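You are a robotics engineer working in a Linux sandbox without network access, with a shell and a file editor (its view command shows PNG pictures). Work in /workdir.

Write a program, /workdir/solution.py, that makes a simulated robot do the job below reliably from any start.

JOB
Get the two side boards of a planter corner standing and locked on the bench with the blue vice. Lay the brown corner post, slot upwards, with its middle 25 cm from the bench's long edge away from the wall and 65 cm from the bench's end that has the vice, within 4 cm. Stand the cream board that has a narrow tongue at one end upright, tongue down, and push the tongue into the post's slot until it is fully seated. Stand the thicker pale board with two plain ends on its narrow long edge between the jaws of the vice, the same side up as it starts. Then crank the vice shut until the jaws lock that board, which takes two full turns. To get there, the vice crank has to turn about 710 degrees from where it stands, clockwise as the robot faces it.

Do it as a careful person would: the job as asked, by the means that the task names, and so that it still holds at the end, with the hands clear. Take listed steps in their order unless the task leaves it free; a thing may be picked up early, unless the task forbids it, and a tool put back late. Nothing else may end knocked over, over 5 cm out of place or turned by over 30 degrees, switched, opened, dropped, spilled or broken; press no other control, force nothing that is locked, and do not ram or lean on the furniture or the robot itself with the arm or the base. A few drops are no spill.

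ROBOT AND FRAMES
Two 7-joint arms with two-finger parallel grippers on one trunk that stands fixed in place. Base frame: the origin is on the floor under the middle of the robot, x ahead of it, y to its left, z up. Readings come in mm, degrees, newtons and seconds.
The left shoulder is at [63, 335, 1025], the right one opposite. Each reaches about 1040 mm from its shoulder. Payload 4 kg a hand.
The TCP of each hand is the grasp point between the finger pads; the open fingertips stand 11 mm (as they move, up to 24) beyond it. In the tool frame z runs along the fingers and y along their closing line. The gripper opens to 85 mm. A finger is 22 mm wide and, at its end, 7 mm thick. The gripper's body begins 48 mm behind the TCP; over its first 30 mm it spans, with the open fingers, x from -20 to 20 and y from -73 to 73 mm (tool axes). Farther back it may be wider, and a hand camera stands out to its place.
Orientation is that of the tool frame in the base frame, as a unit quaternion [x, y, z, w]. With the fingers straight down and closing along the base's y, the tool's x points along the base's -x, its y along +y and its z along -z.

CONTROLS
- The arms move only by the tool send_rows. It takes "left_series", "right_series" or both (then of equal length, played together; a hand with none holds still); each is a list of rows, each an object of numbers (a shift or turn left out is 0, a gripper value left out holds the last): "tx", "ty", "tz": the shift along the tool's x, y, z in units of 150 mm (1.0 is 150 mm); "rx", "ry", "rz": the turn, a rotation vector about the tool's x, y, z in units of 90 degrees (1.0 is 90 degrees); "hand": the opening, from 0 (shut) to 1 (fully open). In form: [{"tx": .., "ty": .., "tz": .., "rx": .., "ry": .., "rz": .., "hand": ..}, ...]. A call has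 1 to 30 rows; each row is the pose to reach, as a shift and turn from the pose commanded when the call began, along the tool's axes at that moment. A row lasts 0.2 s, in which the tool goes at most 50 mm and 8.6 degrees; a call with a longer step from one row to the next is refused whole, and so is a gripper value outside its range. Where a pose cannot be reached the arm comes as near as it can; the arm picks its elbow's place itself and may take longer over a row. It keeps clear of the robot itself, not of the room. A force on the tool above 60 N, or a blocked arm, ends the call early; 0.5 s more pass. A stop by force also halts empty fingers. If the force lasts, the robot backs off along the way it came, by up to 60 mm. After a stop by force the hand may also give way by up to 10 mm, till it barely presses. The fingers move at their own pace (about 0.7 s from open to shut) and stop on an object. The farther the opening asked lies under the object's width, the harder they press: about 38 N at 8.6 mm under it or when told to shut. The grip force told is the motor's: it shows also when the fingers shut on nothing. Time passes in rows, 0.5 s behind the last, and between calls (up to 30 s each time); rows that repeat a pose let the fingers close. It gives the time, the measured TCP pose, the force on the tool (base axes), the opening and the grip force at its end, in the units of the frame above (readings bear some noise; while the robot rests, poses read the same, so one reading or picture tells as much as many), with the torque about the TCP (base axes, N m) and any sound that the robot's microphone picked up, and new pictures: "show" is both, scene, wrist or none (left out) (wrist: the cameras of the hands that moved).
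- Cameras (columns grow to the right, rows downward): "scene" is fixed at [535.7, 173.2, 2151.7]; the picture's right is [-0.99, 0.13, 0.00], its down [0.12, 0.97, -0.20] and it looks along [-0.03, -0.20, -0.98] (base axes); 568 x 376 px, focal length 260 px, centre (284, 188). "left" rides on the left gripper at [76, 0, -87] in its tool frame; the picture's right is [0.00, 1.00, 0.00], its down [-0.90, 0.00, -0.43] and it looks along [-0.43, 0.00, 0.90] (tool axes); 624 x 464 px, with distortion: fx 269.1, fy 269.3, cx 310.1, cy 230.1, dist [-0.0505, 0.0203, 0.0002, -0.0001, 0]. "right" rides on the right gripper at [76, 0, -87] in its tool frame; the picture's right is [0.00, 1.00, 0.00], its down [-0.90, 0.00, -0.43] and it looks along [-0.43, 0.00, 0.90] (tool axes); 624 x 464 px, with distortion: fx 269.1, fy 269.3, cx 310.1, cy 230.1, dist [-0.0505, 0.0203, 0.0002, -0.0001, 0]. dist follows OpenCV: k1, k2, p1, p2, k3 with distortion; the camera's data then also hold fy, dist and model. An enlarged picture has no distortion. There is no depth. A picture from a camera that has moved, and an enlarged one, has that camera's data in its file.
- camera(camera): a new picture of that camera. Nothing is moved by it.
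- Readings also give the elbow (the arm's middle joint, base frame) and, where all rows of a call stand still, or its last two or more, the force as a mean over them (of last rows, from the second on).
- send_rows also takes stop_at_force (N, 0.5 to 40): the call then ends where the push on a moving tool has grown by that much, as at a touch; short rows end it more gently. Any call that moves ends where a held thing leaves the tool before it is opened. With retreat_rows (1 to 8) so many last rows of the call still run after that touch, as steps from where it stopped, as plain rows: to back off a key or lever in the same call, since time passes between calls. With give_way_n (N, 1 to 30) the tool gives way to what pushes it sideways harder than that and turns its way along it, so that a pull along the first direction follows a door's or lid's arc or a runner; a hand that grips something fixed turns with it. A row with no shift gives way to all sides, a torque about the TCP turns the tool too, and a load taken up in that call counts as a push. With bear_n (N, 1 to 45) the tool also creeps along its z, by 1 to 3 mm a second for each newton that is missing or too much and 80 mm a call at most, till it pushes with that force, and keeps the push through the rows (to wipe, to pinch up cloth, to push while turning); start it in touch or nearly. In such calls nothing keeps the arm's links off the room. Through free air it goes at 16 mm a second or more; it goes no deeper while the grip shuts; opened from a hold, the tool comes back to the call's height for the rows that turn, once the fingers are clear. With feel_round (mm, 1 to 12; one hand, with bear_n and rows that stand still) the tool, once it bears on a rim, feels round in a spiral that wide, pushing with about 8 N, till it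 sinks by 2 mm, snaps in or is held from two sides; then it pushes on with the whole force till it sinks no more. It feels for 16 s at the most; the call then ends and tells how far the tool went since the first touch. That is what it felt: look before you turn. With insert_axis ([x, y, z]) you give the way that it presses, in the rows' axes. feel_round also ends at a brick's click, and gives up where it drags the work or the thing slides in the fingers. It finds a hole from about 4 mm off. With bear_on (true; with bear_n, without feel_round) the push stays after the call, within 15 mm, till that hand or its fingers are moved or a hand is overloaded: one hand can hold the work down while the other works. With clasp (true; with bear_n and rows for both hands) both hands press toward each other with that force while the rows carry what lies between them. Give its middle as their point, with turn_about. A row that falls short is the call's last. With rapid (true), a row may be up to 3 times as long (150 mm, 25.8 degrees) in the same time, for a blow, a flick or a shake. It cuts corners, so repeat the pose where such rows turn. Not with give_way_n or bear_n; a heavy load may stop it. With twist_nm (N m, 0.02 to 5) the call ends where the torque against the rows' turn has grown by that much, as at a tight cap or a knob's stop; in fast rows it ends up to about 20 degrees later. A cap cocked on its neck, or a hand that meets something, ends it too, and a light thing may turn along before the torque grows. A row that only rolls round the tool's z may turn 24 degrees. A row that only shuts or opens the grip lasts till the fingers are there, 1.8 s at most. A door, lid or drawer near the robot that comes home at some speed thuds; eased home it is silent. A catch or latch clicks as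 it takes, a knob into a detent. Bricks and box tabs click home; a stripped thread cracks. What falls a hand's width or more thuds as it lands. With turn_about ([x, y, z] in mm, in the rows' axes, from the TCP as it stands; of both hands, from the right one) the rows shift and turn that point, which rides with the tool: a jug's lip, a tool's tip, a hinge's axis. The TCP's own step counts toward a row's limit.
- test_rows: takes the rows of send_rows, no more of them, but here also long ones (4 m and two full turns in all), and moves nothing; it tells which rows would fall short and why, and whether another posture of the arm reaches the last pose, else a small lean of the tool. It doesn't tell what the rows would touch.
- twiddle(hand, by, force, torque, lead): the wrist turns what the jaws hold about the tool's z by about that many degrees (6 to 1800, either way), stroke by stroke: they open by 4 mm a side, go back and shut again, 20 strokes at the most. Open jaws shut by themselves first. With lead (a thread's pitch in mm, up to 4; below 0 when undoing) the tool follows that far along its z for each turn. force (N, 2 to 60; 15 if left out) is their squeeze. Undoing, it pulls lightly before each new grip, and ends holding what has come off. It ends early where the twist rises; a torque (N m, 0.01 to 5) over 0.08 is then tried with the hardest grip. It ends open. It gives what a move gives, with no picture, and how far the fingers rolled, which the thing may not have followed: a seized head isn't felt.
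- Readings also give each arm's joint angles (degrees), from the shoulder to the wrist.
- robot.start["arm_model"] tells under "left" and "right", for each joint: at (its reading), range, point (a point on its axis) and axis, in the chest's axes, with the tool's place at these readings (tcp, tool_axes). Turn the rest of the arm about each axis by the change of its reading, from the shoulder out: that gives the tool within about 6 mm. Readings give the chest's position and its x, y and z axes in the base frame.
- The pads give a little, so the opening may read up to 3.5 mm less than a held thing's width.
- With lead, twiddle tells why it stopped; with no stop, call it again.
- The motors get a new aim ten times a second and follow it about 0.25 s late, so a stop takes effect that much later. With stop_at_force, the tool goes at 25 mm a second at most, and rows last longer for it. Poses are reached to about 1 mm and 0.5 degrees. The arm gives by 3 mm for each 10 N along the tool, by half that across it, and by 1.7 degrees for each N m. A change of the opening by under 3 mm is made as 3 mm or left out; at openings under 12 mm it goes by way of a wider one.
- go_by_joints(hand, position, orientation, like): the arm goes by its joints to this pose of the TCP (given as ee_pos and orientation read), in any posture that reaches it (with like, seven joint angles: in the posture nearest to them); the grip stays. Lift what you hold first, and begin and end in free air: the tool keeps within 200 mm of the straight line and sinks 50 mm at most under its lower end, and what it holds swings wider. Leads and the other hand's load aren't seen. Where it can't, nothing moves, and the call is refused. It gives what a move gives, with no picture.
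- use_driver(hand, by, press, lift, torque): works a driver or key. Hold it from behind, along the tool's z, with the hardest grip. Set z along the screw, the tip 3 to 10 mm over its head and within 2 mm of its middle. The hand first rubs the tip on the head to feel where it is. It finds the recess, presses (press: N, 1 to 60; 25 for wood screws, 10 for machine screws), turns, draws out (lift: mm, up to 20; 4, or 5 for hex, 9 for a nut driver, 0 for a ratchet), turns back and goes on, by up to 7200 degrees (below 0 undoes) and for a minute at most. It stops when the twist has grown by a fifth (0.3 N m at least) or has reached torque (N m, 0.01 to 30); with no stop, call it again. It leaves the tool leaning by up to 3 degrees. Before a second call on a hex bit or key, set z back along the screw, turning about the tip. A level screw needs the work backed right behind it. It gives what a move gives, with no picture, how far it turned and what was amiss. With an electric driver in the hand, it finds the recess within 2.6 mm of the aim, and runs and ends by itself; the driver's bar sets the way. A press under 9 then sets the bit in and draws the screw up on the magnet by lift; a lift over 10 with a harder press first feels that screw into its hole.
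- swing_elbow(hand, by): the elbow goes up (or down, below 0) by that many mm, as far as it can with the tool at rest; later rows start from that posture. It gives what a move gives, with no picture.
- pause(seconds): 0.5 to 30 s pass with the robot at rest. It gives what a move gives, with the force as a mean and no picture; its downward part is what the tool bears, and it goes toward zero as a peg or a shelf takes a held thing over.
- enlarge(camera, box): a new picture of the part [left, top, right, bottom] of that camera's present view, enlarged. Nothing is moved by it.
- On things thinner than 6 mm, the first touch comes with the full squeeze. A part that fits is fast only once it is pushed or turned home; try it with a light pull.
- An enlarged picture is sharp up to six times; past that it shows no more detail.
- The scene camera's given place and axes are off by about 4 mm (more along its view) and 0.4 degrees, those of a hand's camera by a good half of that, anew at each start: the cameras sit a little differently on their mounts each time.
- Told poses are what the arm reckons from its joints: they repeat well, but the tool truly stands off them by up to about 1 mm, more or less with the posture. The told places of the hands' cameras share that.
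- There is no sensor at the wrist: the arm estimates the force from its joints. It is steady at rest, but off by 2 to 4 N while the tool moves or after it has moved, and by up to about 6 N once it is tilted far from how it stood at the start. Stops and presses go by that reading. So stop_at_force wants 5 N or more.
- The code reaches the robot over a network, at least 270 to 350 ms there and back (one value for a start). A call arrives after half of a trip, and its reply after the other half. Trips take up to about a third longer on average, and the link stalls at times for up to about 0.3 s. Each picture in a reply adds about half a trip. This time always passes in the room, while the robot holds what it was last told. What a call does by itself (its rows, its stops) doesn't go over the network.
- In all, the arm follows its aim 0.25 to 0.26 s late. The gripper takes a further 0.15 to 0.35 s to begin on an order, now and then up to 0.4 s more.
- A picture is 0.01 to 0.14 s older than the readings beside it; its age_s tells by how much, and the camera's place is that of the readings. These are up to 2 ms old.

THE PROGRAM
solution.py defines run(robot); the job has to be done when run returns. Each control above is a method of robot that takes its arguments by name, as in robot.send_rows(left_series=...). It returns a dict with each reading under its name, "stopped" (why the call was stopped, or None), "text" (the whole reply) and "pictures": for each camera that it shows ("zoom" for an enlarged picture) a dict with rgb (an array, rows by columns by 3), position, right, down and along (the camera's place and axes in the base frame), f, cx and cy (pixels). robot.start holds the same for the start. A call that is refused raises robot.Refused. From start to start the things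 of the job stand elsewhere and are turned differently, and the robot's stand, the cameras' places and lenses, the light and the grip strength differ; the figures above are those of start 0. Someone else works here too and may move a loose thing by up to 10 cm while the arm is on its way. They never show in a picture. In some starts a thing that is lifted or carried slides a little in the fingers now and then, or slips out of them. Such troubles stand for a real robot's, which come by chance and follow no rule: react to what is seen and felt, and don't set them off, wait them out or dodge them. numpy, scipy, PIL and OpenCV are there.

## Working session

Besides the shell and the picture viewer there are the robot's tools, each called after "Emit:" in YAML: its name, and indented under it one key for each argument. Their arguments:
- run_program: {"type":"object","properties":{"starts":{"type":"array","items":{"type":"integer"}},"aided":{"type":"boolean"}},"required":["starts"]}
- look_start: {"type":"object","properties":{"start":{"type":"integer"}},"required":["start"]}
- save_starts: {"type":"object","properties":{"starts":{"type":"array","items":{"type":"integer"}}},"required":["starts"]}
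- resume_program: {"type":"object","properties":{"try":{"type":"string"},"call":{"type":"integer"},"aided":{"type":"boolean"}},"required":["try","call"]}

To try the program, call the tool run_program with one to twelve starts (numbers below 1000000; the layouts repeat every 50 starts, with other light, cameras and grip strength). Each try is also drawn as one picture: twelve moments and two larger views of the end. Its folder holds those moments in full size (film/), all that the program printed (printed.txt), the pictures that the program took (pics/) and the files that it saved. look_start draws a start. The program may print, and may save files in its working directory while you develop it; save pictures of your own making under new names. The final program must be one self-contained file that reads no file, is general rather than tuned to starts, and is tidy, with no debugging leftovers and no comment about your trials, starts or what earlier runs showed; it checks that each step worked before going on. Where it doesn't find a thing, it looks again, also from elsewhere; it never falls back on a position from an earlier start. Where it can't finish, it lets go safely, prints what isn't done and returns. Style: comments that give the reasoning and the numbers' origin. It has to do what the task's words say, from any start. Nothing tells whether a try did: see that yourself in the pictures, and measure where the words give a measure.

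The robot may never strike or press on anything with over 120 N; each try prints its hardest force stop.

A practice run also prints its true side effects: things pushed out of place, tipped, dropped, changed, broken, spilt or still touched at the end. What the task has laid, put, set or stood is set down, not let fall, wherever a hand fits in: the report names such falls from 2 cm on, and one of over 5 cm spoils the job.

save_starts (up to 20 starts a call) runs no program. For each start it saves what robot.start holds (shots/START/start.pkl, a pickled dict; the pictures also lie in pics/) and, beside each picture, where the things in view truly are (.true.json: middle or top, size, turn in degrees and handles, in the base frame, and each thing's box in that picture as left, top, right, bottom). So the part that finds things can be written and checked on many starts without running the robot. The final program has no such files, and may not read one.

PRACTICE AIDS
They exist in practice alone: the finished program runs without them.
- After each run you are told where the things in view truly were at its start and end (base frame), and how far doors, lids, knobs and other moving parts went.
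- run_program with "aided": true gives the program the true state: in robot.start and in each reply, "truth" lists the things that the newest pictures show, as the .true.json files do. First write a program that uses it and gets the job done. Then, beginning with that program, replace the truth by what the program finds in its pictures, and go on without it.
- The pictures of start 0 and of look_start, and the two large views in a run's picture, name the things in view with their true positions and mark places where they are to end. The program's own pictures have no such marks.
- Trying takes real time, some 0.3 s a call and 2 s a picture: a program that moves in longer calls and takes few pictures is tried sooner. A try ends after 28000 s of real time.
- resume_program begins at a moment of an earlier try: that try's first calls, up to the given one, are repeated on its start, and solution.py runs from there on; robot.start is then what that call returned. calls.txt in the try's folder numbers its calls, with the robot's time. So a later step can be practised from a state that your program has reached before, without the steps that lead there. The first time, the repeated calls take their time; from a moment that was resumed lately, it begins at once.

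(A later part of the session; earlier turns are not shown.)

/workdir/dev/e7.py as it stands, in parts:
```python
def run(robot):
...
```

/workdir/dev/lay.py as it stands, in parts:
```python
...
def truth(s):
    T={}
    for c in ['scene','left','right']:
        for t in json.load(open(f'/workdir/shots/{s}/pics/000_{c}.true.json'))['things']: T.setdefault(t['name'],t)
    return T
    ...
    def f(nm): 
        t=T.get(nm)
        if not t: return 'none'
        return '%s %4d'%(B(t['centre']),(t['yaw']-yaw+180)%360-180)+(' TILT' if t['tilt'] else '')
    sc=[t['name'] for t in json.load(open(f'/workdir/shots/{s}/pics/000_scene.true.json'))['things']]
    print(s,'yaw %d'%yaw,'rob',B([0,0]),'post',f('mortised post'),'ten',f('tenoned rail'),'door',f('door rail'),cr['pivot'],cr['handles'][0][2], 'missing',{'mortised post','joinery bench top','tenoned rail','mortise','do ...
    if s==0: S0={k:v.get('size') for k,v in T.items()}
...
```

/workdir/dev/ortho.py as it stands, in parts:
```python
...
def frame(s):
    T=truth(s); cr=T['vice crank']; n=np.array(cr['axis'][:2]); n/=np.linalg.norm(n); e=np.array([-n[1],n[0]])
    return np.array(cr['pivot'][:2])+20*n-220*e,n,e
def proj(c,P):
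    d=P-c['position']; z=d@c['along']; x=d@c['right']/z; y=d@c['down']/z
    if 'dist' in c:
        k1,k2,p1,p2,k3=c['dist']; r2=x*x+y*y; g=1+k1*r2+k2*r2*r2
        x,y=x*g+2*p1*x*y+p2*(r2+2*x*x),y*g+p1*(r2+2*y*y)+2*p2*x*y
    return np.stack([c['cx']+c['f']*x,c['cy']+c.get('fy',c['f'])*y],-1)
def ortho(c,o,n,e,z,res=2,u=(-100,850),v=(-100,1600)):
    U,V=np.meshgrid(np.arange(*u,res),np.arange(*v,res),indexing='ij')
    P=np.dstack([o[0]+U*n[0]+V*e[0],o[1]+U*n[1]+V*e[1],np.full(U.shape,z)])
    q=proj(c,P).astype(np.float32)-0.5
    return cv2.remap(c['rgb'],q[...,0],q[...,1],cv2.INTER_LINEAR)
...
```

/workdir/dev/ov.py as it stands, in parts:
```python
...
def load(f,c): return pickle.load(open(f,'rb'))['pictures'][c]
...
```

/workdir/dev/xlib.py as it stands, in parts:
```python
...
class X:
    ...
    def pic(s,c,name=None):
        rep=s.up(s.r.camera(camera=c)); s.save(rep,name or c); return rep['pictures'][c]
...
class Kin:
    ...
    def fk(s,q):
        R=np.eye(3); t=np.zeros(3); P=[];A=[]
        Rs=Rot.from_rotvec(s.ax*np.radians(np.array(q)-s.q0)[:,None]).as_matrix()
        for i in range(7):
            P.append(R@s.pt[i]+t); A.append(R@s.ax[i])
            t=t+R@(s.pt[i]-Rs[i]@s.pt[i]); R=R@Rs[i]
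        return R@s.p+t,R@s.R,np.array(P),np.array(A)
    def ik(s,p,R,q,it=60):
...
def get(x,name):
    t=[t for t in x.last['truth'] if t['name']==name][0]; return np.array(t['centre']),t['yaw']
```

```bash
cd /workdir; cat > dev/k1.py <<'E'
exec(open('/workdir/dev/xlib.py').read())
np.set_printoptions(suppress=True,precision=1,linewidth=200)
d=pickle.load(open('/workdir/shots/0/start.pkl','rb'))
def sim(h,qa,qb):
    k=Kin(d,h); p0,R0,_,_=k.fk(qa); p1,R1,_,_=k.fk(qb); q=np.array(qa,float); rv=Rot.from_matrix(R0.T@R1).as_rotvec()
    for t in np.linspace(0,1,30)[1:]: q,e=k.ik(p0+(p1-p0)*t,R0@Rot.from_rotvec(rv*t).as_matrix(),q)
    print(np.array(qa),'\n  sim ',q,'\n  real',np.array(qb),'elbow diff',k.fk(qb)[2][3]-k.fk(q)[2][3])
sim('left',[-8.9,72.8,-62.5,25.7,82.8,112.3,-123.2],[-3.6,52.2,-37.2,36.2,53.3,116.2,-125.3])
sim('left',[-3.6,52.2,-37.2,36.2,53.3,116.2,-125.3],[57.8,26.3,46.7,108.8,-26.8,-5.1,-176.6])
sim('left',[20.0, 31.4, -7.1, 84.7, 4.6, 62.9, -110.1],[13.9, 54.5, -2.5, 39.6, 2.0, 84.1, -105.0])
sim('right',[9.8, 3.7, 1.8, 87.1, -0.1, 89.0, 171.9],[37.4, 31.6, 5.7, 57.0, 14.3, 102.1, 59.9])
sim('right',[46.4, 37.1, 8.9, 60.8, 26.5, 107.1, 53.9],[11.0, 5.0, 3.7, 73.1, -0.7, 102.1, 172.7])
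sim('right',[76.9, 53.7, 47.8, 66.2, 12.6, 108.4, -120.6],[42.5, 31.4, 40.2, 39.1, -21.6, 114.6, -106.1])
sim('right',[42.5, 31.4, 40.2, 39.1, -21.6, 114.6, -106.1],[35.8, 5.3, 26.5, 73.2, -2.6, 101.9, -9.7])
sim('right',[6.4, 12.5, -0.9, 89.2, 3.3, 58.8, -8.7],[51.8, 68.4, 46.6, 23.8, 13.9, 117.5, -102.9])
E
python3 dev/k1.py; grep -h "^move" runs/005_start0/printed.txt | head -6 | sed 's/F.*q/q/'
```

```text
[  -8.9   72.8  -62.5   25.7   82.8  112.3 -123.2] 
  sim  [  -3.5   52.1  -36.6   36.2   52.9  116.  -125.2] 
  real [  -3.6   52.2  -37.2   36.2   53.3  116.2 -125.3] elbow diff [ 0.3  0.8 -0.5]
[  -3.6   52.2  -37.2   36.2   53.3  116.2 -125.3] 
  sim  [  57.5   26.2   46.2  108.8  -29.2   -5.2 -174. ] 
  real [  57.8   26.3   46.7  108.8  -26.8   -5.1 -176.6] elbow diff [-0.4 -1.3 -0.4]
[  20.    31.4   -7.1   84.7    4.6   62.9 -110.1] 
  sim  [  13.5   54.5   -3.8   39.7    3.1   84.  -105.4] 
  real [  13.9   54.5   -2.5   39.6    2.    84.1 -105. ] elbow diff [-0.5 -2.4 -0.1]
[  9.8   3.7   1.8  87.1  -0.1  89.  171.9] 
  sim  [ 38.1  31.6   7.1  57.1  13.7 101.9  60.4] 
  real [ 37.4  31.6   5.7  57.   14.3 102.1  59.9] elbow diff [ 1.7 -2.2 -0. ]
[ 46.4  37.1   8.9  60.8  26.5 107.1  53.9] 
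  sim  [ 12.4   5.    5.3  73.1  -0.8 102.1 172.9] 
  real [ 11.    5.    3.7  73.1  -0.7 102.1 172.7] elbow diff [ 0.1 -0.9 -0. ]
[  76.9   53.7   47.8   66.2   12.6  108.4 -120.6] 
  sim  [  42.7   31.5   40.9   39.1  -22.   114.7 -105.9] 
  real [  42.5   31.4   40.2   39.1  -21.6  114.6 -106.1] elbow diff [ 0.2 -1.   0.3]
[  42.5   31.4   40.2   39.1  -21.6  114.6 -106.1] 
  sim  [ 37.5   5.3  28.4  73.3  -2.8 101.9  -9.5] 
  real [ 35.8   5.3  26.5  73.2  -2.6 101.9  -9.7] elbow diff [ 0.3 -1.2  0. ]
[ 6.4 12.5 -0.9 89.2  3.3 58.8 -8.7] 
  sim  [  49.6   67.2   32.6   23.3   25.4  116.  -106.2] 
  real [  51.8   68.4   46.6   23.8   13.9  117.5 -102.9] elbow diff [-8.5 11.9 -9. ]
move left [ 640.  330. 1060.] err [1.6 1.1 1.4] 0.12 q [-2.3, 19.5, -2.2, 133.6, -0.1, -48.1, 0.9] t 11.8
move left [ 700.  150. 1020.] err [ 0.   0.2 -0.2] 0.61 q [42.9, 57.0, 0.2, 68.3, -100.1, -87.0, 54.9] t 15.2
move left [ 640.  620. 1050.] err [ 2.8 -0.2 -1.5] 0.72 q [-44.5, 48.4, 17.3, 83.5, 85.8, -89.7, -50.1] t 20.3
move left [ 700.   50. 1050.] err [ 3.7  0.9 -0.3] 0.32 q [44.4, 37.6, 7.2, 107.0, -50.7, -51.5, 24.1] t 25.1
move left [ 450.  330. 1200.] err [-0.9 -1.2 -0.1] 0.47 q [-19.0, 12.7, -26.4, 65.1, -174.4, -102.9, 174.2] t 30.2
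move left [ 400.  400. 1200.] err [-0.2  1.   0.8] 0.16 q [-64.5, 15.5, -73.4, 70.8, -164.7, -104.2, 175.5] t 31.9
```

```bash
cd /workdir/dev; cat > c1.py <<'E'
from ortho import *
np.set_printoptions(suppress=True,precision=2,linewidth=200)
def feat(rgb):
    l=np.log(rgb.astype(np.float32)+8); return np.stack([l.mean(-1),l[...,0]-l[...,1],l[...,1]-l[...,2]],-1)
S={}; ims=[]
for s in range(40):
    d=pickle.load(open(f'../shots/{s}/start.pkl','rb')); T=truth(s); o,n,e=frame(s)
    for cam in['scene','left']:
        c=d['pictures'][cam]; F=feat(c['rgb'])
        def samp(P):
            q=(proj(c,P)).astype(int); ok=(q[:,0]>=0)&(q[:,0]<F.shape[1])&(q[:,1]>=0)&(q[:,1]<(F.shape[0] if cam=='scene' else 270))
            return np.median(F[q[ok,1],q[ok,0]],0) if ok.sum()>.4*len(P) else np.full(3,np.nan)
        def B(u0,u1,v0,v1,z):
            u,v=np.random.uniform(u0,u1,400),np.random.uniform(v0,v1,400); return np.c_[o+u[:,None]*n+v[:,None]*e,np.full(400,z)]
        b=samp(B(20,500 if cam=='scene' else 200,350,1000,850)); S.setdefault((cam,'bench'),[]).append(b)
        for nm in['mortised post','door rail','tenoned rail']:
            t=T[nm]; a=np.radians(t['yaw']); P=np.array(t['centre'][:2])+np.linspace(-.35,.25,50)[:,None]*t['size'][0]*np.array([np.cos(a),np.sin(a)])
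            S.setdefault((cam,nm),[]).append(samp(np.c_[P,np.full(50,t['foot_top_z'][1])])-b)
        for nm,a in dict(jaw=(180,210,160,280,958),sheet=(380,650,90,280,850),socket=(450,490,830,890,1050),warmer=(320,340,1080,1200,930)).items(): S.setdefault((cam,nm),[]).append(samp(B(*a))-b)
    if s<12:
        c=d['pictures']['scene']; O=ortho(c,o,n,e,850,res=3,u=(-50,800),v=(-50,1400)); f=feat(O)-S['scene','bench'][-1]
        ims.append(np.clip(128+f*[300,900,700],0,255).astype(np.uint8))
for k,v in sorted(S.items()): v=np.array(v); print(k,np.nanpercentile(v,[3,50,97],axis=0).T.ravel())
cv2.imwrite('../view/a.png',np.vstack([np.hstack(ims[i*3:i*3+3]) for i in range(3)]))
E
python3 c1.py 2>/dev/null
```

```text
('left', 'bench') [5.   5.15 5.3  0.04 0.11 0.17 0.1  0.18 0.23]
('left', 'door rail') [ 0.13  0.15  0.22 -0.05 -0.05 -0.05 -0.07 -0.07 -0.06]
('left', 'jaw') [nan nan nan nan nan nan nan nan nan]
('left', 'mortised post') [-0.06 -0.01  0.04  0.04  0.07  0.08  0.02  0.05  0.06]
('left', 'sheet') [nan nan nan nan nan nan nan nan nan]
('left', 'socket') [nan nan nan nan nan nan nan nan nan]
('left', 'tenoned rail') [ 0.18  0.27  0.29 -0.07 -0.06 -0.05 -0.11 -0.1  -0.08]
('left', 'warmer') [nan nan nan nan nan nan nan nan nan]
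('scene', 'bench') [4.82 5.05 5.26 0.02 0.1  0.16 0.1  0.17 0.24]
('scene', 'door rail') [ 0.15  0.22  0.27 -0.06 -0.04 -0.04 -0.08 -0.06 -0.05]
('scene', 'jaw') [-0.25 -0.16 -0.09 -0.18 -0.14 -0.13 -0.34 -0.32 -0.29]
('scene', 'mortised post') [-0.03  0.02  0.07  0.06  0.07  0.08  0.04  0.05  0.06]
('scene', 'sheet') [-0.24 -0.18 -0.12  0.01  0.02  0.03  0.47  0.5   0.52]
('scene', 'socket') [ 0.12  0.17  0.23 -0.07 -0.06 -0.06 -0.11 -0.09 -0.08]
('scene', 'tenoned rail') [ 0.21  0.27  0.32 -0.06 -0.05 -0.05 -0.1  -0.09 -0.08]
('scene', 'warmer') [-0.05  0.02  0.11 -0.06 -0.05 -0.04 -0.07 -0.06 -0.05]
```

View /workdir/view/a.png

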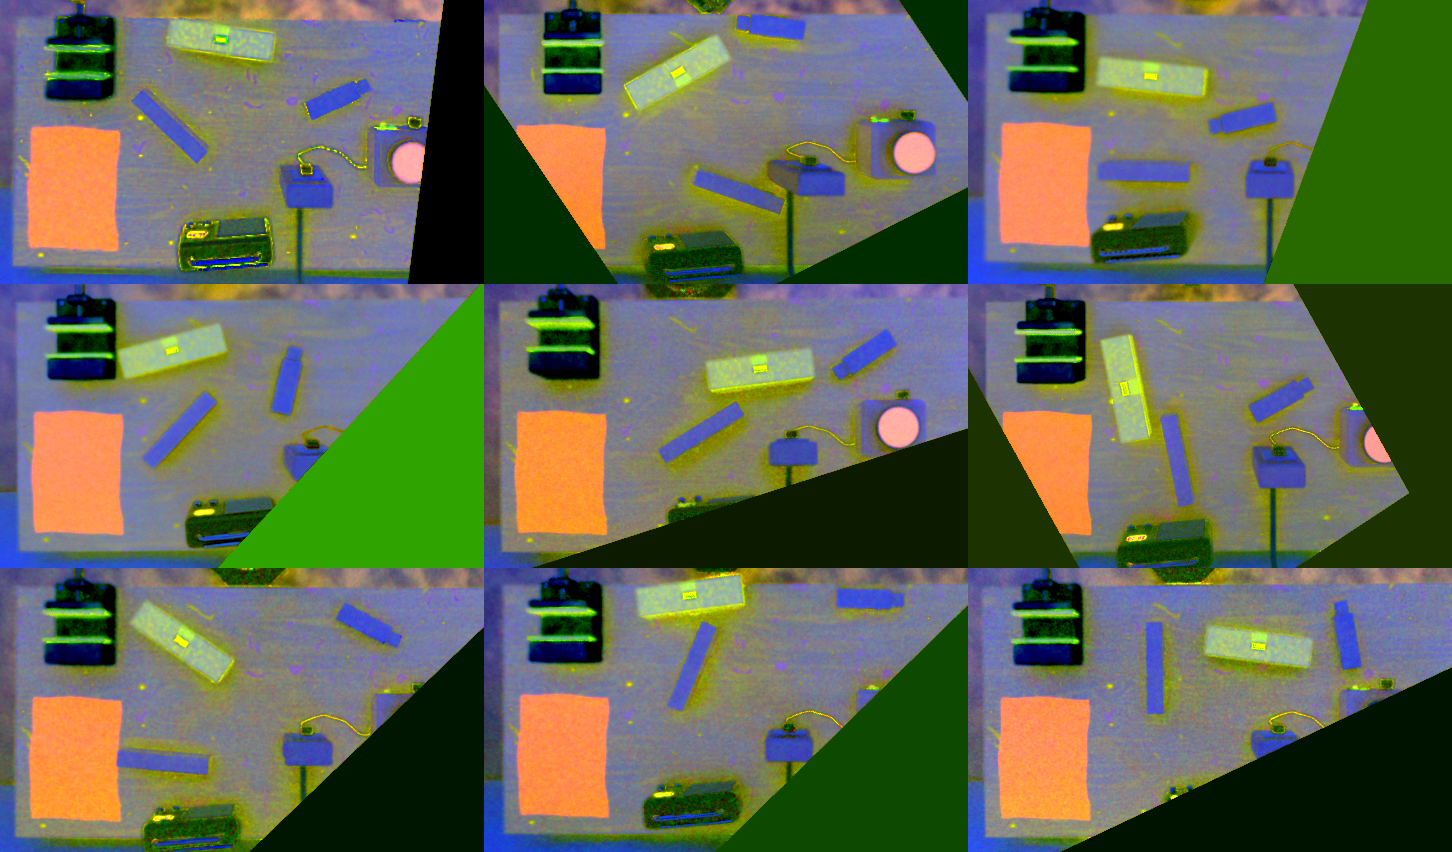

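```bash
mkdir -p /workdir/src; cd /workdir/src; cat > p0_head.py <<'E'
"""Set up the planter corner: lay the post, seat the tongued board, clamp the plain board.

All poses are 4x4 matrices in the robot's base frame; lengths are mm and angles degrees.
"""
import itertools
from dataclasses import dataclass

import cv2
import numpy as np
from scipy import ndimage

E
cat > p1_geom.py <<'E'

# ---------------------------------------------------------------------------- geometry

def shift(x=0.0, y=0.0, z=0.0):
    pose = np.eye(4)
    pose[:3, 3] = x, y, z
    return pose


def turn(x=0.0, y=0.0, z=0.0):
    """The turn by the rotation vector (x, y, z)."""
    pose = np.eye(4)
    pose[:3, :3] = cv2.Rodrigues(np.radians([float(x), float(y), float(z)]))[0]
    return pose


def invert(pose):
    inverse = np.eye(4)
    inverse[:3, :3] = pose[:3, :3].T
    inverse[:3, 3] = -pose[:3, :3].T @ pose[:3, 3]
    return inverse


def apply(pose, points):
    return np.asarray(points, float) @ pose[:3, :3].T + pose[:3, 3]


def place_of(pose):
    return pose[:3, 3]


def turn_of(pose):
    return Rotation.from_matrix(pose[:3, :3]).as_rotvec(degrees=True)


def heading(vector):
    return np.degrees(np.arctan2(vector[1], vector[0]))


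def wrap(angle, period=360.0):
    return (angle + period / 2) % period - period / 2


def apart(a, b):
    """Distance and angle between two poses."""
    cosine = (np.sum(a[:3, :3] * b[:3, :3]) - 1) / 2
    return np.linalg.norm(a[:3, 3] - b[:3, 3]), np.degrees(np.arccos(np.clip(cosine, -1, 1)))


def line(a, b, step=30.0, angle=7.0):
    """Evenly spaced poses after a, up to b, at most step and angle apart."""
    distance, turned = apart(a, b)
    count = max(1, int(np.ceil(max(distance / step, turned / angle))))
    axis = turn_of(invert(a) @ b)
    return [shift(*(place_of(b) - place_of(a)) * k / count) @ a @ turn(*axis * k / count)
            for k in range(1, count + 1)]


def through(poses, step=30.0, angle=7.0):
    return [pose for a, b in zip(poses, poses[1:]) for pose in line(a, b, step, angle)]


def box_edges(box):
    """The twelve edges of a box (x0, x1, y0, y1, z0, z1)."""
    corners = list(itertools.product(box[0:2], box[2:4], box[4:6]))
    return [(corners[i], corners[i | bit]) for i in range(8) for bit in (1, 2, 4) if not i & bit]


def along_edges(edges, spacing, inset=0.0):
    """Points along straight edges, and each point's direction."""
    points, directions = [], []
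    for a, b in np.array(edges, float):
        length = np.linalg.norm(b - a)
        direction = (b - a) / length
        steps = np.linspace(inset, length - inset, int(np.ceil(length / spacing)) + 1)
        points.append(a + steps[:, None] * direction)
        directions.append(np.tile(direction, (len(steps), 1)))
    return np.vstack(points), np.vstack(directions)


class Shape:
    """A rigid thing: boxes that fill it, and the edges by which a camera knows it."""

    def __init__(self, boxes, edges=None, spacing=6.0):
        boxes = np.array(boxes, float)
        self.low, self.high = boxes[:, 0::2], boxes[:, 1::2]
        self.size = self.high.max(0) - self.low.min(0)
        outline = [edge for box in boxes for edge in box_edges(box)]
        self.skin = along_edges(outline, 16.0)[0]
        # Corners are bevelled and blurred, so the marks keep 3 mm away from them.
        self.marks, self.mark_directions = along_edges(edges or outline, spacing, inset=3.0)

    def distance(self, pose, points):
        """Each point's distance from the thing; below zero inside it."""
        local = apply(invert(pose), points)[:, None]
        beyond = np.maximum(self.low - local, local - self.high)
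        outside = np.sqrt((np.maximum(beyond, 0) ** 2).sum(2))
        return (outside + np.minimum(beyond.max(2), 0)).min(1)

    def hides(self, pose, eye, points, grow):
        """Whether the thing, grown all round, lies between the eye and each point."""
        back = invert(pose)
        start = apply(back, eye)
        rays = (apply(back, points) - start)[:, None] + 1e-9
        a, b = (self.low - grow - start) / rays, (self.high + grow - start) / rays
        enter, leave = np.minimum(a, b).max(2), np.maximum(a, b).min(2)
        return ((enter < leave) & (enter > 0) & (enter < 1)).any(1)


def rectangle(x0, x1, y0, y1, z):
    corners = [(x0, y0, z), (x1, y0, z), (x1, y1, z), (x0, y1, z)]
    return list(zip(corners, corners[1:] + corners[:1]))

E
sed -i 's/^from scipy import ndimage/from scipy import ndimage\nfrom scipy.spatial.transform import Rotation/' p0_head.py
cat > p2_things.py <<'E'

# ---------------------------------------------------------------------------- the things
# Sizes were measured in close pictures from several sides. Where things stand is found anew
# in every run.

BENCH_Z = 850.0
BENCH_DEPTH = 750.0
BENCH_LENGTH = 2000.0

# The parts, each about the middle of its bounding box, x along its length and z up as it
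# first lies. The slot is in the post's top; the tongue is at the cream board's +x end.
POST_BOX = (-150, 150, -40, 40, -32.5, 32.5)
POST = Shape([POST_BOX], box_edges(POST_BOX) + 2 * rectangle(-20, 20, -10, 10, 32.5))
SHOULDER = 61.0
TONGUE_TIP = 99.0
TONGUED = Shape([(-99, SHOULDER, -28, 28, -15, 15), (SHOULDER, TONGUE_TIP, -19.5, 19.5, -9.5, 9.5)],
                spacing=4.0)
PLAIN = Shape([(-130, 130, -22.5, 22.5, -35, 35)])
NAMES = {POST: "post", TONGUED: "tongued board", PLAIN: "plain board"}

# The open vice, about the point of the bench top under the middle of its gap, x along the
# screw and away from the crank.
VICE_BED = 50.0
VICE_TOP = 109.0
VICE_BASE = (-130, 101, -76, 76, 0, VICE_BED)
FIXED_LINER = (32.5, 40.5, -83, 83, VICE_BED, VICE_TOP)
MOVING_LINER = (-40.5, -32.5, -83, 83, VICE_BED, VICE_TOP)
FIXED_JAW = (42, 99, -76, 76, VICE_BED, VICE_TOP - 2)
MOVING_JAW = (-62, -42, -76, 76, VICE_BED, VICE_TOP - 2)
VICE = Shape([VICE_BASE, FIXED_LINER, MOVING_LINER, FIXED_JAW, MOVING_JAW,
              (-130, -106, -27, 27, VICE_BED, 100), (-169, -62, -14, 14, 61, 89)],
             box_edges(FIXED_LINER) + box_edges(MOVING_LINER) + rectangle(*VICE_BASE[:4], 0)
             + rectangle(*FIXED_JAW[:4], VICE_TOP - 4))


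def fingertip(opening):
    """How far the fingertips stand beyond the TCP.

    They ride on 57 mm links: 11 mm when open and 24 mm at most, as the gripper's data say.
    """
    return np.sqrt(57.0 ** 2 - (opening / 2 - 5.8) ** 2) - 32.6


@functools.lru_cache(maxsize=None)
def hand_shape(opening):
    """The gripper in its tool frame, from its data and a picture taken by the other hand."""
    half, tip = opening / 2, fingertip(opening)
    finger = [(-11, 11, half, half + 7, tip - 38, tip),
              (-8, 8, half + 7, half + 13, tip - 38, tip - 7),
              (-18, 18, half, half + 32, -48, tip - 38)]
    mirrored = [(x0, x1, -y1, -y0, z0, z1) for x0, x1, y0, y1, z0, z1 in finger]
    body = [(-20, 20, -74, 74, -92, -48), (-38, 38, -38, 38, -165, -92),
            (-56, -38, -18, 18, -120, -82)]
    return Shape(finger + mirrored + body)


HAND_CAMERA = Shape([(38, 102, -25, 25, -125, -82)])

E
sed -i 's/^import itertools/import functools\nimport itertools/' p0_head.py
cat > p3_vision.py <<'E'

# ---------------------------------------------------------------------------- vision

class View:
    """One picture with its camera.

    Colours are kept as logarithms, so that exposure and colour cast only add constants:
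    light (brightness), red (red over green) and yellow (green over blue).
    """

    def __init__(self, picture, correction=np.eye(4), blinds=()):
        told = shift(*picture["position"])
        axes = np.array([picture["right"], picture["down"], picture["along"]], float).T
        told[:3, :3] = Rotation.from_matrix(axes).as_matrix()
        self.pose = told @ correction
        self.eye = place_of(self.pose)
        self.focal = np.array([picture["f"], picture.get("fy", picture["f"])])
        self.centre = np.array([picture["cx"], picture["cy"]]) - 0.5
        self.distortion = picture.get("dist", np.zeros(5))
        self.blinds = list(blinds)
        rgb = np.log(cv2.GaussianBlur(np.float32(picture["rgb"]), (0, 0), 0.7) + 8)
        self.colour = np.dstack([rgb.mean(2), rgb[..., 0] - rgb[..., 1], rgb[..., 1] - rgb[..., 2]])
        self.extent = np.array(self.colour.shape[1::-1])

    def project(self, points):
        local = apply(invert(self.pose), points)
        x, y = np.moveaxis(local[..., :2] / np.maximum(local[..., 2:], 1e-3), -1, 0)
        k1, k2, p1, p2, k3 = self.distortion
        r2 = np.minimum(x * x + y * y, 9.0)
        gain = 1 + r2 * (k1 + r2 * (k2 + r2 * k3))
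        bent = np.stack([x * gain + 2 * p1 * x * y + p2 * (r2 + 2 * x * x),
                         y * gain + 2 * p2 * x * y + p1 * (r2 + 2 * y * y)], -1)
        return np.clip(self.centre + self.focal * bent, -1e4, 1e4)

    def sees(self, points, others=()):
        """Whether each point is in the picture, and not behind the hand or the other things."""
        pixels = self.project(points)
        seen = ((pixels > 2) & (pixels < self.extent - 3)).all(1)
        for shape, pose in [*self.blinds, *others]:
            seen[seen] = ~shape.hides(pose, self.eye, points[seen], 2.0)
        return seen

    def sample(self, pixels):
        pixels = np.float32(pixels)
        return cv2.remap(self.colour, pixels[..., 0], pixels[..., 1], cv2.INTER_LINEAR,
                         borderMode=cv2.BORDER_REPLICATE)

    def from_above(self, grid, height, others=()):
        """The colours on a level plane over the grid's cells, and which cells are seen."""
        points = grid.points + (0, 0, height)
        seen = self.sees(points.reshape(-1, 3), others).reshape(points.shape[:2])
        return self.sample(self.project(points)), seen


class Grid:
    """Square cells on a level plane: rows along the frame's x, columns along its y."""

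    def __init__(self, frame, x0, x1, y0, y1, cell):
        self.frame = frame @ shift(x0, y0)
        self.cell = cell
        self.x, self.y = np.meshgrid(np.arange(x0, x1, cell), np.arange(y0, y1, cell), indexing="ij")
        self.points = apply(frame, np.dstack([self.x, self.y, 0 * self.x]))

    def indices(self, points):
        return apply(invert(self.frame), points)[:, :2].T / self.cell


def best_matches(grid, image, seen, pattern, radius, yaws, count):
    """Slide and turn a pattern over an image; return the best (score, pose), well apart.

    pattern(x, y) gives a list of (mask, weight); the score is the weighted sum of the image's
    means over the masks. Each mask has to be at least one third in sight.
    """
    steps = np.arange(-(radius // grid.cell), radius // grid.cell + 1) * grid.cell
    x, y = np.meshgrid(steps, steps, indexing="ij")
    weights = np.float32(seen)
    values = np.float32(image) * weights
    best, best_yaw = np.full(seen.shape, -9.0), np.zeros(seen.shape)
    for yaw in yaws:
        c, s = np.cos(np.radians(yaw)), np.sin(np.radians(yaw))
        score = np.zeros(seen.shape)
        for mask, weight in pattern(c * x + s * y, c * y - s * x):
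            kernel = np.float32(mask) / mask.sum()
            total, share = (cv2.filter2D(layer, -1, kernel, borderType=cv2.BORDER_CONSTANT)
                            for layer in (values, weights))
            score += np.where(share > 1 / 3, weight * total / np.maximum(share, 0.1), -9.0)
        best_yaw[score > best] = yaw
        best = np.maximum(best, score)
    matches = []
    for _ in range(count):
        cell = np.unravel_index(best.argmax(), best.shape)
        matches.append((best[cell], grid.frame @ shift(*np.multiply(cell, grid.cell))
                        @ turn(z=best_yaw[cell])))
        best[np.hypot(grid.x - grid.x[cell], grid.y - grid.y[cell]) < 60] = -9.0
    return matches


def within(x, y, box, grow=0.0):
    return (x > box[0] - grow) & (x < box[1] + grow) & (y > box[2] - grow) & (y < box[3] + grow)


@dataclass
class Fit:
    pose: np.ndarray
    support: float      # share of the marks in sight that lie on an edge of the picture
    in_sight: float     # share of the marks facing the camera that the picture shows


def edge_profiles(view, pixels, normals, reach):
    """Contrast per pixel across each mark, from -reach to +reach, averaged along the edge."""
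    tangents = normals[:, ::-1] * (1, -1)
    across = pixels[:, None] + np.arange(-reach - 1, reach + 2)[:, None] * normals[:, None]
    colours = np.mean([view.sample(across + k * tangents[:, None]) for k in (-3, -1.5, 0, 1.5, 3)], 0)
    # Wood differs from wood about half as much in hue as in light, so hue counts double.
    return np.linalg.norm((colours[:, 2:] - colours[:, :-2]) * (0.5, 1.0, 1.0), axis=2)


def fit_edges(view, shape, pose, spans, others=(), pivot=None):
    """Move a shape until its edges lie on the picture's.

    spans tells how far it may be off along and about the axes of pivot (by default level axes
    through its middle); 0 holds that freedom fixed. Two ever finer searches over the three
    widest freedoms find the right edges, and least squares then gets below a pixel.
    """
    spans = np.array(spans, float)
    free = np.flatnonzero(spans)
    pivot = shift(*place_of(pose)) if pivot is None else pivot
    offset = np.zeros(len(free))

    def moved(values):
        six = np.zeros(6)
        six[free] = values * spans[free]
        return pivot @ shift(*six[:3]) @ turn(*six[3:]) @ invert(pivot) @ pose

    for scale in (1.0, 0.25, 0, 0, 0):
        now = moved(offset)
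        points = apply(now, shape.marks)
        facing = ~shape.hides(now, view.eye, points, -0.4)
        seen = facing & view.sees(points, others)
        if seen.sum() < 12:
            return Fit(pose, 0.0, 0.0)
        pixels = view.project(points[seen])
        tangents = view.project(apply(now, shape.marks + shape.mark_directions)[seen]) - pixels
        normals = tangents[:, ::-1] * (1, -1) / (np.linalg.norm(tangents, axis=1)[:, None] + 1e-9)
        slopes = np.array([((view.project(apply(moved(offset + 0.01 * unit), shape.marks[seen]))
                             - pixels) * normals).sum(1) / 0.01 for unit in np.eye(len(free))]).T
        reach = int(np.clip(scale * np.abs(slopes[:, :3]).sum(1).max(), 3, 90))
        contrast = edge_profiles(view, pixels, normals, reach)
        # An edge is a crest of the contrast; 0.012 per pixel is about the wood's own grain.
        strength = contrast ** 2 / (contrast ** 2 + 0.012 ** 2)
        crests = strength * (contrast >= ndimage.maximum_filter1d(contrast, 3, axis=1))
        rows = np.arange(len(pixels))
        if scale:
            width = max(1.0, scale * np.abs(slopes[:, :3]).mean(0).max() / 9)
            kernel = np.maximum(0, 1 - np.abs(np.arange(-12, 13)) / (width + 1))
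            votes = ndimage.grey_dilation(crests, structure=kernel[None] - 1, mode="constant").clip(0)
            trials = scale * np.array(list(itertools.product(np.linspace(-1, 1, 15),
                                                             repeat=min(3, len(free)))))
            columns = np.rint(trials @ slopes[:, :3].T).astype(int) + reach
            offset[:3] += trials[votes[rows, columns.clip(0, 2 * reach)].sum(1).argmax()]
            continue
        nearness = np.exp(-0.5 * (np.arange(-reach, reach + 1) / 1.5) ** 2)
        peak = (crests * nearness)[:, 1:-1].argmax(1) + 1
        before, at, after = (contrast[rows, peak + k] for k in (-1, 0, 1))
        errors = peak - reach + np.clip((after - before) / (2 * (2 * at - before - after) + 1e-9), -.5, .5)
        weights = crests[rows, peak] / (1 + errors ** 2)
        # Neighbouring marks share their errors, hence the firm pull back to the given pose.
        normal = slopes.T @ (weights[:, None] * slopes) + 4 * np.eye(len(free))
        offset += np.linalg.solve(normal, slopes.T @ (weights * errors) - 4 * offset)
    support = np.mean(crests[rows, peak] * (np.abs(errors) < 1.5))
    return Fit(moved(offset), support, seen.sum() / facing.sum())


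def level(spread, angle):
    """The spans of a thing that lies on the bench."""
    return spread, spread, 0, 0, 0, angle


def find_vice(view):
    """Search the whole view for the blue body with its two wooden stripes; None if not there."""
    grid = Grid(shift(z=BENCH_Z), -200, 1200, -1100, 1100, 6.0)
    colour, seen = view.from_above(grid, VICE_TOP - 10)

    def pattern(x, y):
        liners = within(x, y, FIXED_LINER, 2) | within(x, y, MOVING_LINER, 2)
        body = within(x, y, VICE_BASE, -4) & ~within(np.abs(x), y, FIXED_LINER, 8)
        return [(liners, 0.5), (within(x, y, VICE_BASE, 45) & ~within(x, y, VICE_BASE, 20), 0.5),
                (body, -1.0)]

    fits = []
    for score, pose in best_matches(grid, colour[..., 1] + colour[..., 2], seen, pattern, 220,
                                    range(-90, 91, 5), 3):
        # The body is 0.46 bluer than the bench; half of that contrast has to be there.
        if score > 0.23:
            fits.append(fit_edges(view, VICE, pose, level(18, 5)))
    return max(fits, key=lambda fit: fit.support, default=None)

E
cat > ../dev/build.sh <<'E'
#!/bin/sh
cd /workdir/src; cat p*.py > ../dev/sol.py
E
chmod +x ../dev/build.sh; ../dev/build.sh; cd ../dev; cat > t_vice.py <<'E'
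from sol import *
import pickle,time
from lay import truth
np.set_printoptions(suppress=True,precision=1,linewidth=200)
for s in range(40):
    d=pickle.load(open(f'../shots/{s}/start.pkl','rb')); T=truth(s); t0=time.time()
    v=View(d['pictures']['scene']); f=find_vice(v)
    ax=T['vice crank']['axis']; V=shift(*T['vice crank']['pivot'][:2],850)@turn(z=heading(ax))@shift(146)
    if f is None: print(s,None); continue
    e=invert(V)@f.pose
    print(s,e[:2,3],'%.1f s%.2f v%.2f'%(heading(e[:,0]),f.support,f.in_sight),end=' | ' if s%4<3 else '\n')
print(time.time()-t0)
E
python3 t_vice.py
```

```text
0 [ 8.  25.3] -0.6 s0.89 v1.00 | 1 [ 0.4 -2. ] 0.8 s0.81 v1.00 | 2 [-2.1  2.5] -0.6 s0.84 v1.00 | 3 [  7.1 -25.3] -0.7 s0.78 v1.00
4 [ 4.7 -1.8] 1.0 s0.87 v1.00 | 5 [7.2 4.2] 0.2 s0.85 v1.00 | 6 [ 12.8 -22.6] -1.3 s0.77 v1.00 | 7 [6.9 6.8] 0.1 s0.90 v1.00
8 [14.5 -3.9] -0.0 s0.72 v1.00 | 9 [ 0.1 29.2] 0.8 s0.80 v1.00 | 10 [  8.1 -17.3] 0.1 s0.88 v1.00 | 11 [-0.2 38.5] 0.8 s0.95 v1.00
12 [ -2.  -20.1] 0.8 s0.80 v1.00 | 13 [ 7.5 39.5] -0.1 s0.66 v1.00 | 14 [  9.1 -30.5] -0.8 s0.86 v1.00 | 15 [-8. -1.] 0.2 s0.91 v1.00
16 [-2.6 32.3] -0.7 s0.72 v1.00 | 17 [ 0.4 32.4] 1.1 s0.84 v1.00 | 18 [3.  3.9] -0.5 s0.83 v1.00 | 19 [  5.5 -18.3] 0.9 s0.78 v1.00
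20 [11.7 -4.3] -0.7 s0.84 v1.00 | 21 [ 1.  43.3] 2.5 s0.81 v1.00 | 22 [ 12.1 -18.7] -0.9 s0.90 v1.00 | 23 [-0.1 19.5] 0.7 s0.71 v1.00
24 [-12.1   5.4] 0.7 s0.76 v1.00 | 25 [1.5 0.6] -0.1 s0.98 v1.00 | 26 [10.4  0.8] -0.4 s0.86 v1.00 | 27 [ -3.6 -13.9] -2.1 s0.81 v1.00
28 [-9.   6.6] 0.1 s0.87 v1.00 | 29 [ 5.1 46.5] -1.0 s0.84 v1.00 | 30 [1.5 3.5] -0.5 s0.92 v1.00 | 31 [-5.5 -0.7] 0.2 s0.88 v1.00
32 [ 1.7 38.2] 0.8 s0.83 v1.00 | 33 [ 7.  19.6] 0.2 s0.95 v1.00 | 34 [ 6.4 32.1] -0.7 s0.78 v1.00 | 35 [ 8.3 41.5] 0.1 s0.84 v1.00
36 [  1.1 -16.2] -2.1 s0.78 v1.00 | 37 [ 1.9 -5.4] -0.7 s0.88 v1.00 | 38 [15.6 -3.7] -0.7 s0.81 v1.00 | 39 [ 4.9 -9.6] 0.0 s0.80 v1.00
1.9666509628295898
```

```bash
cd /workdir/dev; cat > viz.py <<'E'
from sol import *
import pickle,time
from lay import truth
np.set_printoptions(suppress=True,precision=1,linewidth=200)
def start(s): return pickle.load(open(f'/workdir/shots/{s}/start.pkl','rb'))
def true_vice(T): return shift(*T['vice crank']['pivot'][:2],850)@turn(z=heading(T['vice crank']['axis']))@shift(146)
TN={POST:'mortised post',TONGUED:'tenoned rail',PLAIN:'door rail'}
def true_pose(T,sh): t=T[TN[sh]]; return shift(*t['centre'][:2],850+sh.size[2]/2)@turn(z=t['yaw'])
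def overlay(pic,view,items,size=400,pad=15):
    P=np.vstack([view.project(apply(p,sh.marks)) for sh,p,_ in items]).clip(0,view.extent); lo=P.min(0)-pad; hi=P.max(0)+pad; k=size/(hi-lo).max(); c=(lo+hi)/2
    M=np.array([[k,0,size/2-k*c[0]],[0,k,size/2-k*c[1]]]); im=cv2.warpAffine(pic['rgb'],M,(size,size),flags=cv2.INTER_CUBIC)
    for sh,p,col in items:
        pts=apply(p,sh.marks); ok=~sh.hides(p,view.eye,pts,-.4)&view.sees(pts)
        for q in view.project(pts[ok])@M[:,:2].T+M[:,2]: cv2.circle(im,tuple(np.int32(q*16)),12,col,-1,cv2.LINE_AA,4)
    return im
def tile(ims,cols,out='/workdir/view/a.png'):
    ims=list(ims)
    while len(ims)%cols: ims.append(0*ims[0])
    cv2.imwrite(out,np.vstack([np.hstack(ims[i:i+cols]) for i in range(0,len(ims),cols)])[:,:,::-1])
E
cat > t1.py <<'E'
from viz import *
import sol
ims=[]
for s in [0,3,11,29]:
    d=start(s); v=View(d['pictures']['scene']); old=sol.fit_edges; got=[]
    def spy(view,shape,pose,*a,**k): f=old(view,shape,pose,*a,**k); got.append((pose,f)); return f
    sol.fit_edges=spy; f=find_vice(v); sol.fit_edges=old
    V=true_vice(truth(s))
    for p,f in got: print(s,(invert(V)@p)[:2,3],(invert(V)@f.pose)[:2,3],'%.2f'%f.support)
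    ims.append(overlay(d['pictures']['scene'],v,[(VICE,got[0][1].pose,(0,255,0))]))
tile(ims,4)
E
python3 t1.py
```

```text
0 [ 6. 20.] [ 8.  25.3] 0.89
0 [84. 14.] [86.5 -7.8] 0.66
0 [  6. -40.] [  7.  -28.2] 0.78
3 [ 4. 28.] [ 8.4 28.6] 0.73
3 [  4. -32.] [  7.1 -25.3] 0.78
3 [ 496. -734.] [ 472.1 -750.9] 0.41
11 [ 0. 40.] [-0.2 38.5] 0.95
11 [ 282. -746.] [ 289.2 -749.7] 0.63
11 [  0. -20.] [  0.5 -12. ] 0.93
29 [ 6. 38.] [ 5.1 46.5] 0.84
29 [ 498. -796.] [ 482.4 -808.5] 0.45
29 [  6. -22.] [ 4.6 -8.4] 0.83
```

View /workdir/view/a.png

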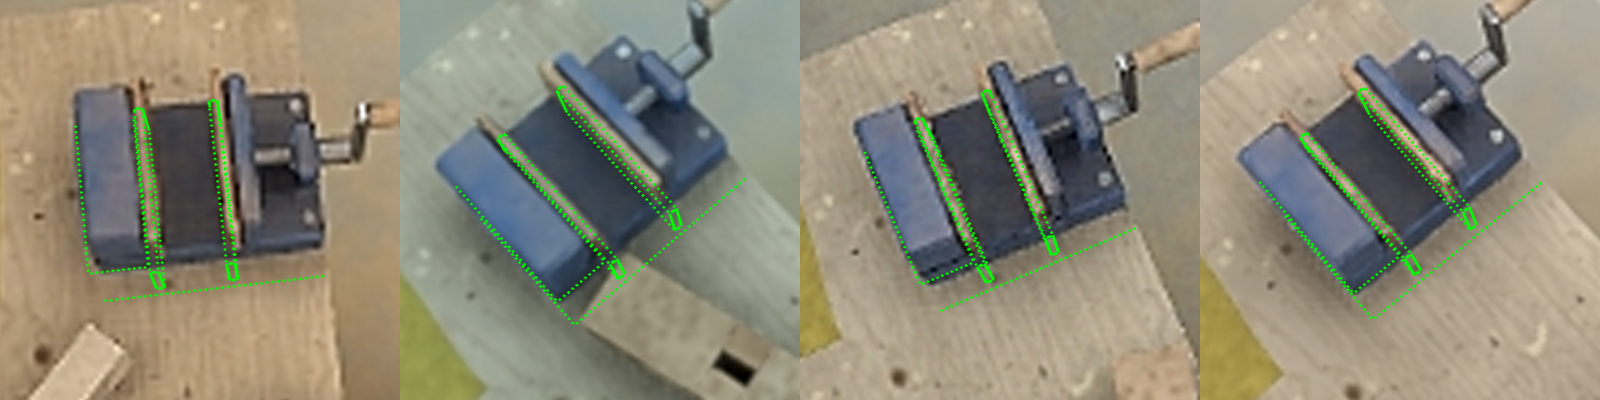

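```bash
cd /workdir/src; python3 - <<'E'
s=open('p3_vision.py').read()
s=s.replace("""        self.extent = np.array(self.colour.shape[1::-1])
""","""        self.extent = np.array(self.colour.shape[1::-1])
        self.grain = np.median(contrast_along_rows(self.colour))
""")
s=s.replace('''class View:''','''def contrast_along_rows(colours):
    """Change of colour per pixel. Woods differ less in hue than in light, so hue counts double."""
    return np.linalg.norm((colours[:, 2:] - colours[:, :-2]) * (0.5, 1.0, 1.0), axis=2)


class View:''')
s=s.replace("""    # Wood differs from wood about half as much in hue as in light, so hue counts double.
    return np.linalg.norm((colours[:, 2:] - colours[:, :-2]) * (0.5, 1.0, 1.0), axis=2)
""","""    return contrast_along_rows(colours)
""")
s=s.replace("""        # An edge is a crest of the contrast; 0.012 per pixel is about the wood's own grain.
        strength = contrast ** 2 / (contrast ** 2 + 0.012 ** 2)
""","""        # An edge is a crest of the contrast that stands well above the picture's grain.
        strength = contrast ** 2 / (contrast ** 2 + (2.5 * view.grain) ** 2)
""")
s=s.replace("""        body = within(x, y, VICE_BASE, -4) & ~within(np.abs(x), y, FIXED_LINER, 8)
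        return [(liners, 0.5), (within(x, y, VICE_BASE, 45) & ~within(x, y, VICE_BASE, 20), 0.5),
                (body, -1.0)]
""","""        body = within(x, y, VICE_BASE) & ~within(np.abs(x), y, FIXED_LINER, 8)
        around = within(x, y, VICE_BASE, 30) & ~within(x, y, VICE_BASE, 6)
        return [(liners & (np.abs(y) < 50), 0.3), (around, 0.7), (body, -1.0)]
""").replace("if score > 0.23","if score > 0.2").replace("half of that contrast","near half of that contrast").replace("level(18, 5)","level(15, 5)")
open('p3_vision.py','w').write(s)
E
../dev/build.sh; cd ../dev; python3 t_vice.py; python3 -c "
from viz import *
print(np.array([[View(start(s)['pictures'][c]).grain*1000 for s in range(20)] for c in ['scene','left']]))"
```

```text
0 [ 8.3 25.2] -0.5 s0.84 v1.00 | 1 [ 0.3 -2.3] 0.8 s0.80 v1.00 | 2 [-2.3  2.3] -0.5 s0.84 v1.00 | 3 [  7.1 -26.5] -1.0 s0.73 v1.00
4 [ 4.4 23.4] 1.2 s0.73 v1.00 | 5 [ 7.1 33.9] -0.0 s0.66 v1.00 | 6 [ 13.3 -38.9] -0.6 s0.64 v1.00 | 7 [  7.1 -14.2] -2.2 s0.80 v1.00
8 [ 13.3 -21.9] -1.3 s0.64 v1.00 | 9 [-0.1 29.3] 0.9 s0.75 v1.00 | 10 [  8.5 -17.1] -0.2 s0.84 v1.00 | 11 [-0.4 39.2] 0.6 s0.85 v1.00
12 [-4.  30.5] 1.4 s0.74 v1.00 | 13 [ 7.3 10.6] -1.8 s0.59 v1.00 | 14 [10.5 -7.1] -0.0 s0.88 v1.00 | 15 [-7.9 -1.1] 0.1 s0.89 v1.00
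16 [ -0.8 -16.4] -0.3 s0.69 v1.00 | 17 [-0.4  8.2] 0.5 s0.91 v1.00 | 18 [ 2.7 33.5] 0.4 s0.73 v1.00 | 19 [5.2 1.3] -0.2 s0.85 v1.00
20 [  8.9 -25.8] -0.5 s0.72 v1.00 | 21 [ 1.6 44.1] 2.4 s0.73 v1.00 | 22 [12.3  5.9] -0.1 s0.96 v1.00 | 23 [-0.1 23. ] 0.3 s0.67 v1.00
24 [-11.4  35.1] 2.1 s0.72 v1.00 | 25 [2. 1.] 0.1 s0.93 v1.00 | 26 [11.1 29.7] 0.3 s0.80 v1.00 | 27 [-3.4  8.2] -0.4 s0.94 v1.00
28 [-9.9 33. ] 1.2 s0.85 v1.00 | 29 [ 5.1 46.5] -0.7 s0.80 v1.00 | 30 [2.  3.4] -0.7 s0.86 v1.00 | 31 [ -4.7 -21.6] 0.7 s0.77 v1.00
32 [ 1.8 38.1] 0.7 s0.80 v1.00 | 33 [ 7.7 19.8] -0.0 s0.79 v1.00 | 34 [6.  3.9] 0.1 s0.85 v1.00 | 35 [ 9.4 41.2] -0.5 s0.71 v1.00
36 [5.5 8. ] -1.3 s0.73 v1.00 | 37 [ 2.4 -5.9] -1.4 s0.81 v1.00 | 38 [14.4 -3.5] 0.3 s0.89 v1.00 | 39 [ 5.4 -9. ] 0.4 s0.76 v1.00
2.362539291381836
[[ 8.8 10.4  8.4  8.1  9.9 10.7 12.  11.8 12.8 11.3 10.9 12.9 17.   9.6 10.9 10.1  8.2 11.7 13.8  9. ]
 [ 8.7  9.2 14.  10.1 12.5 13.  16.8 10.1  8.8 12.1 10.5 14.3  8.5 12.6  8.9  8.8  8.7 10.9  9.2 10.2]]
```

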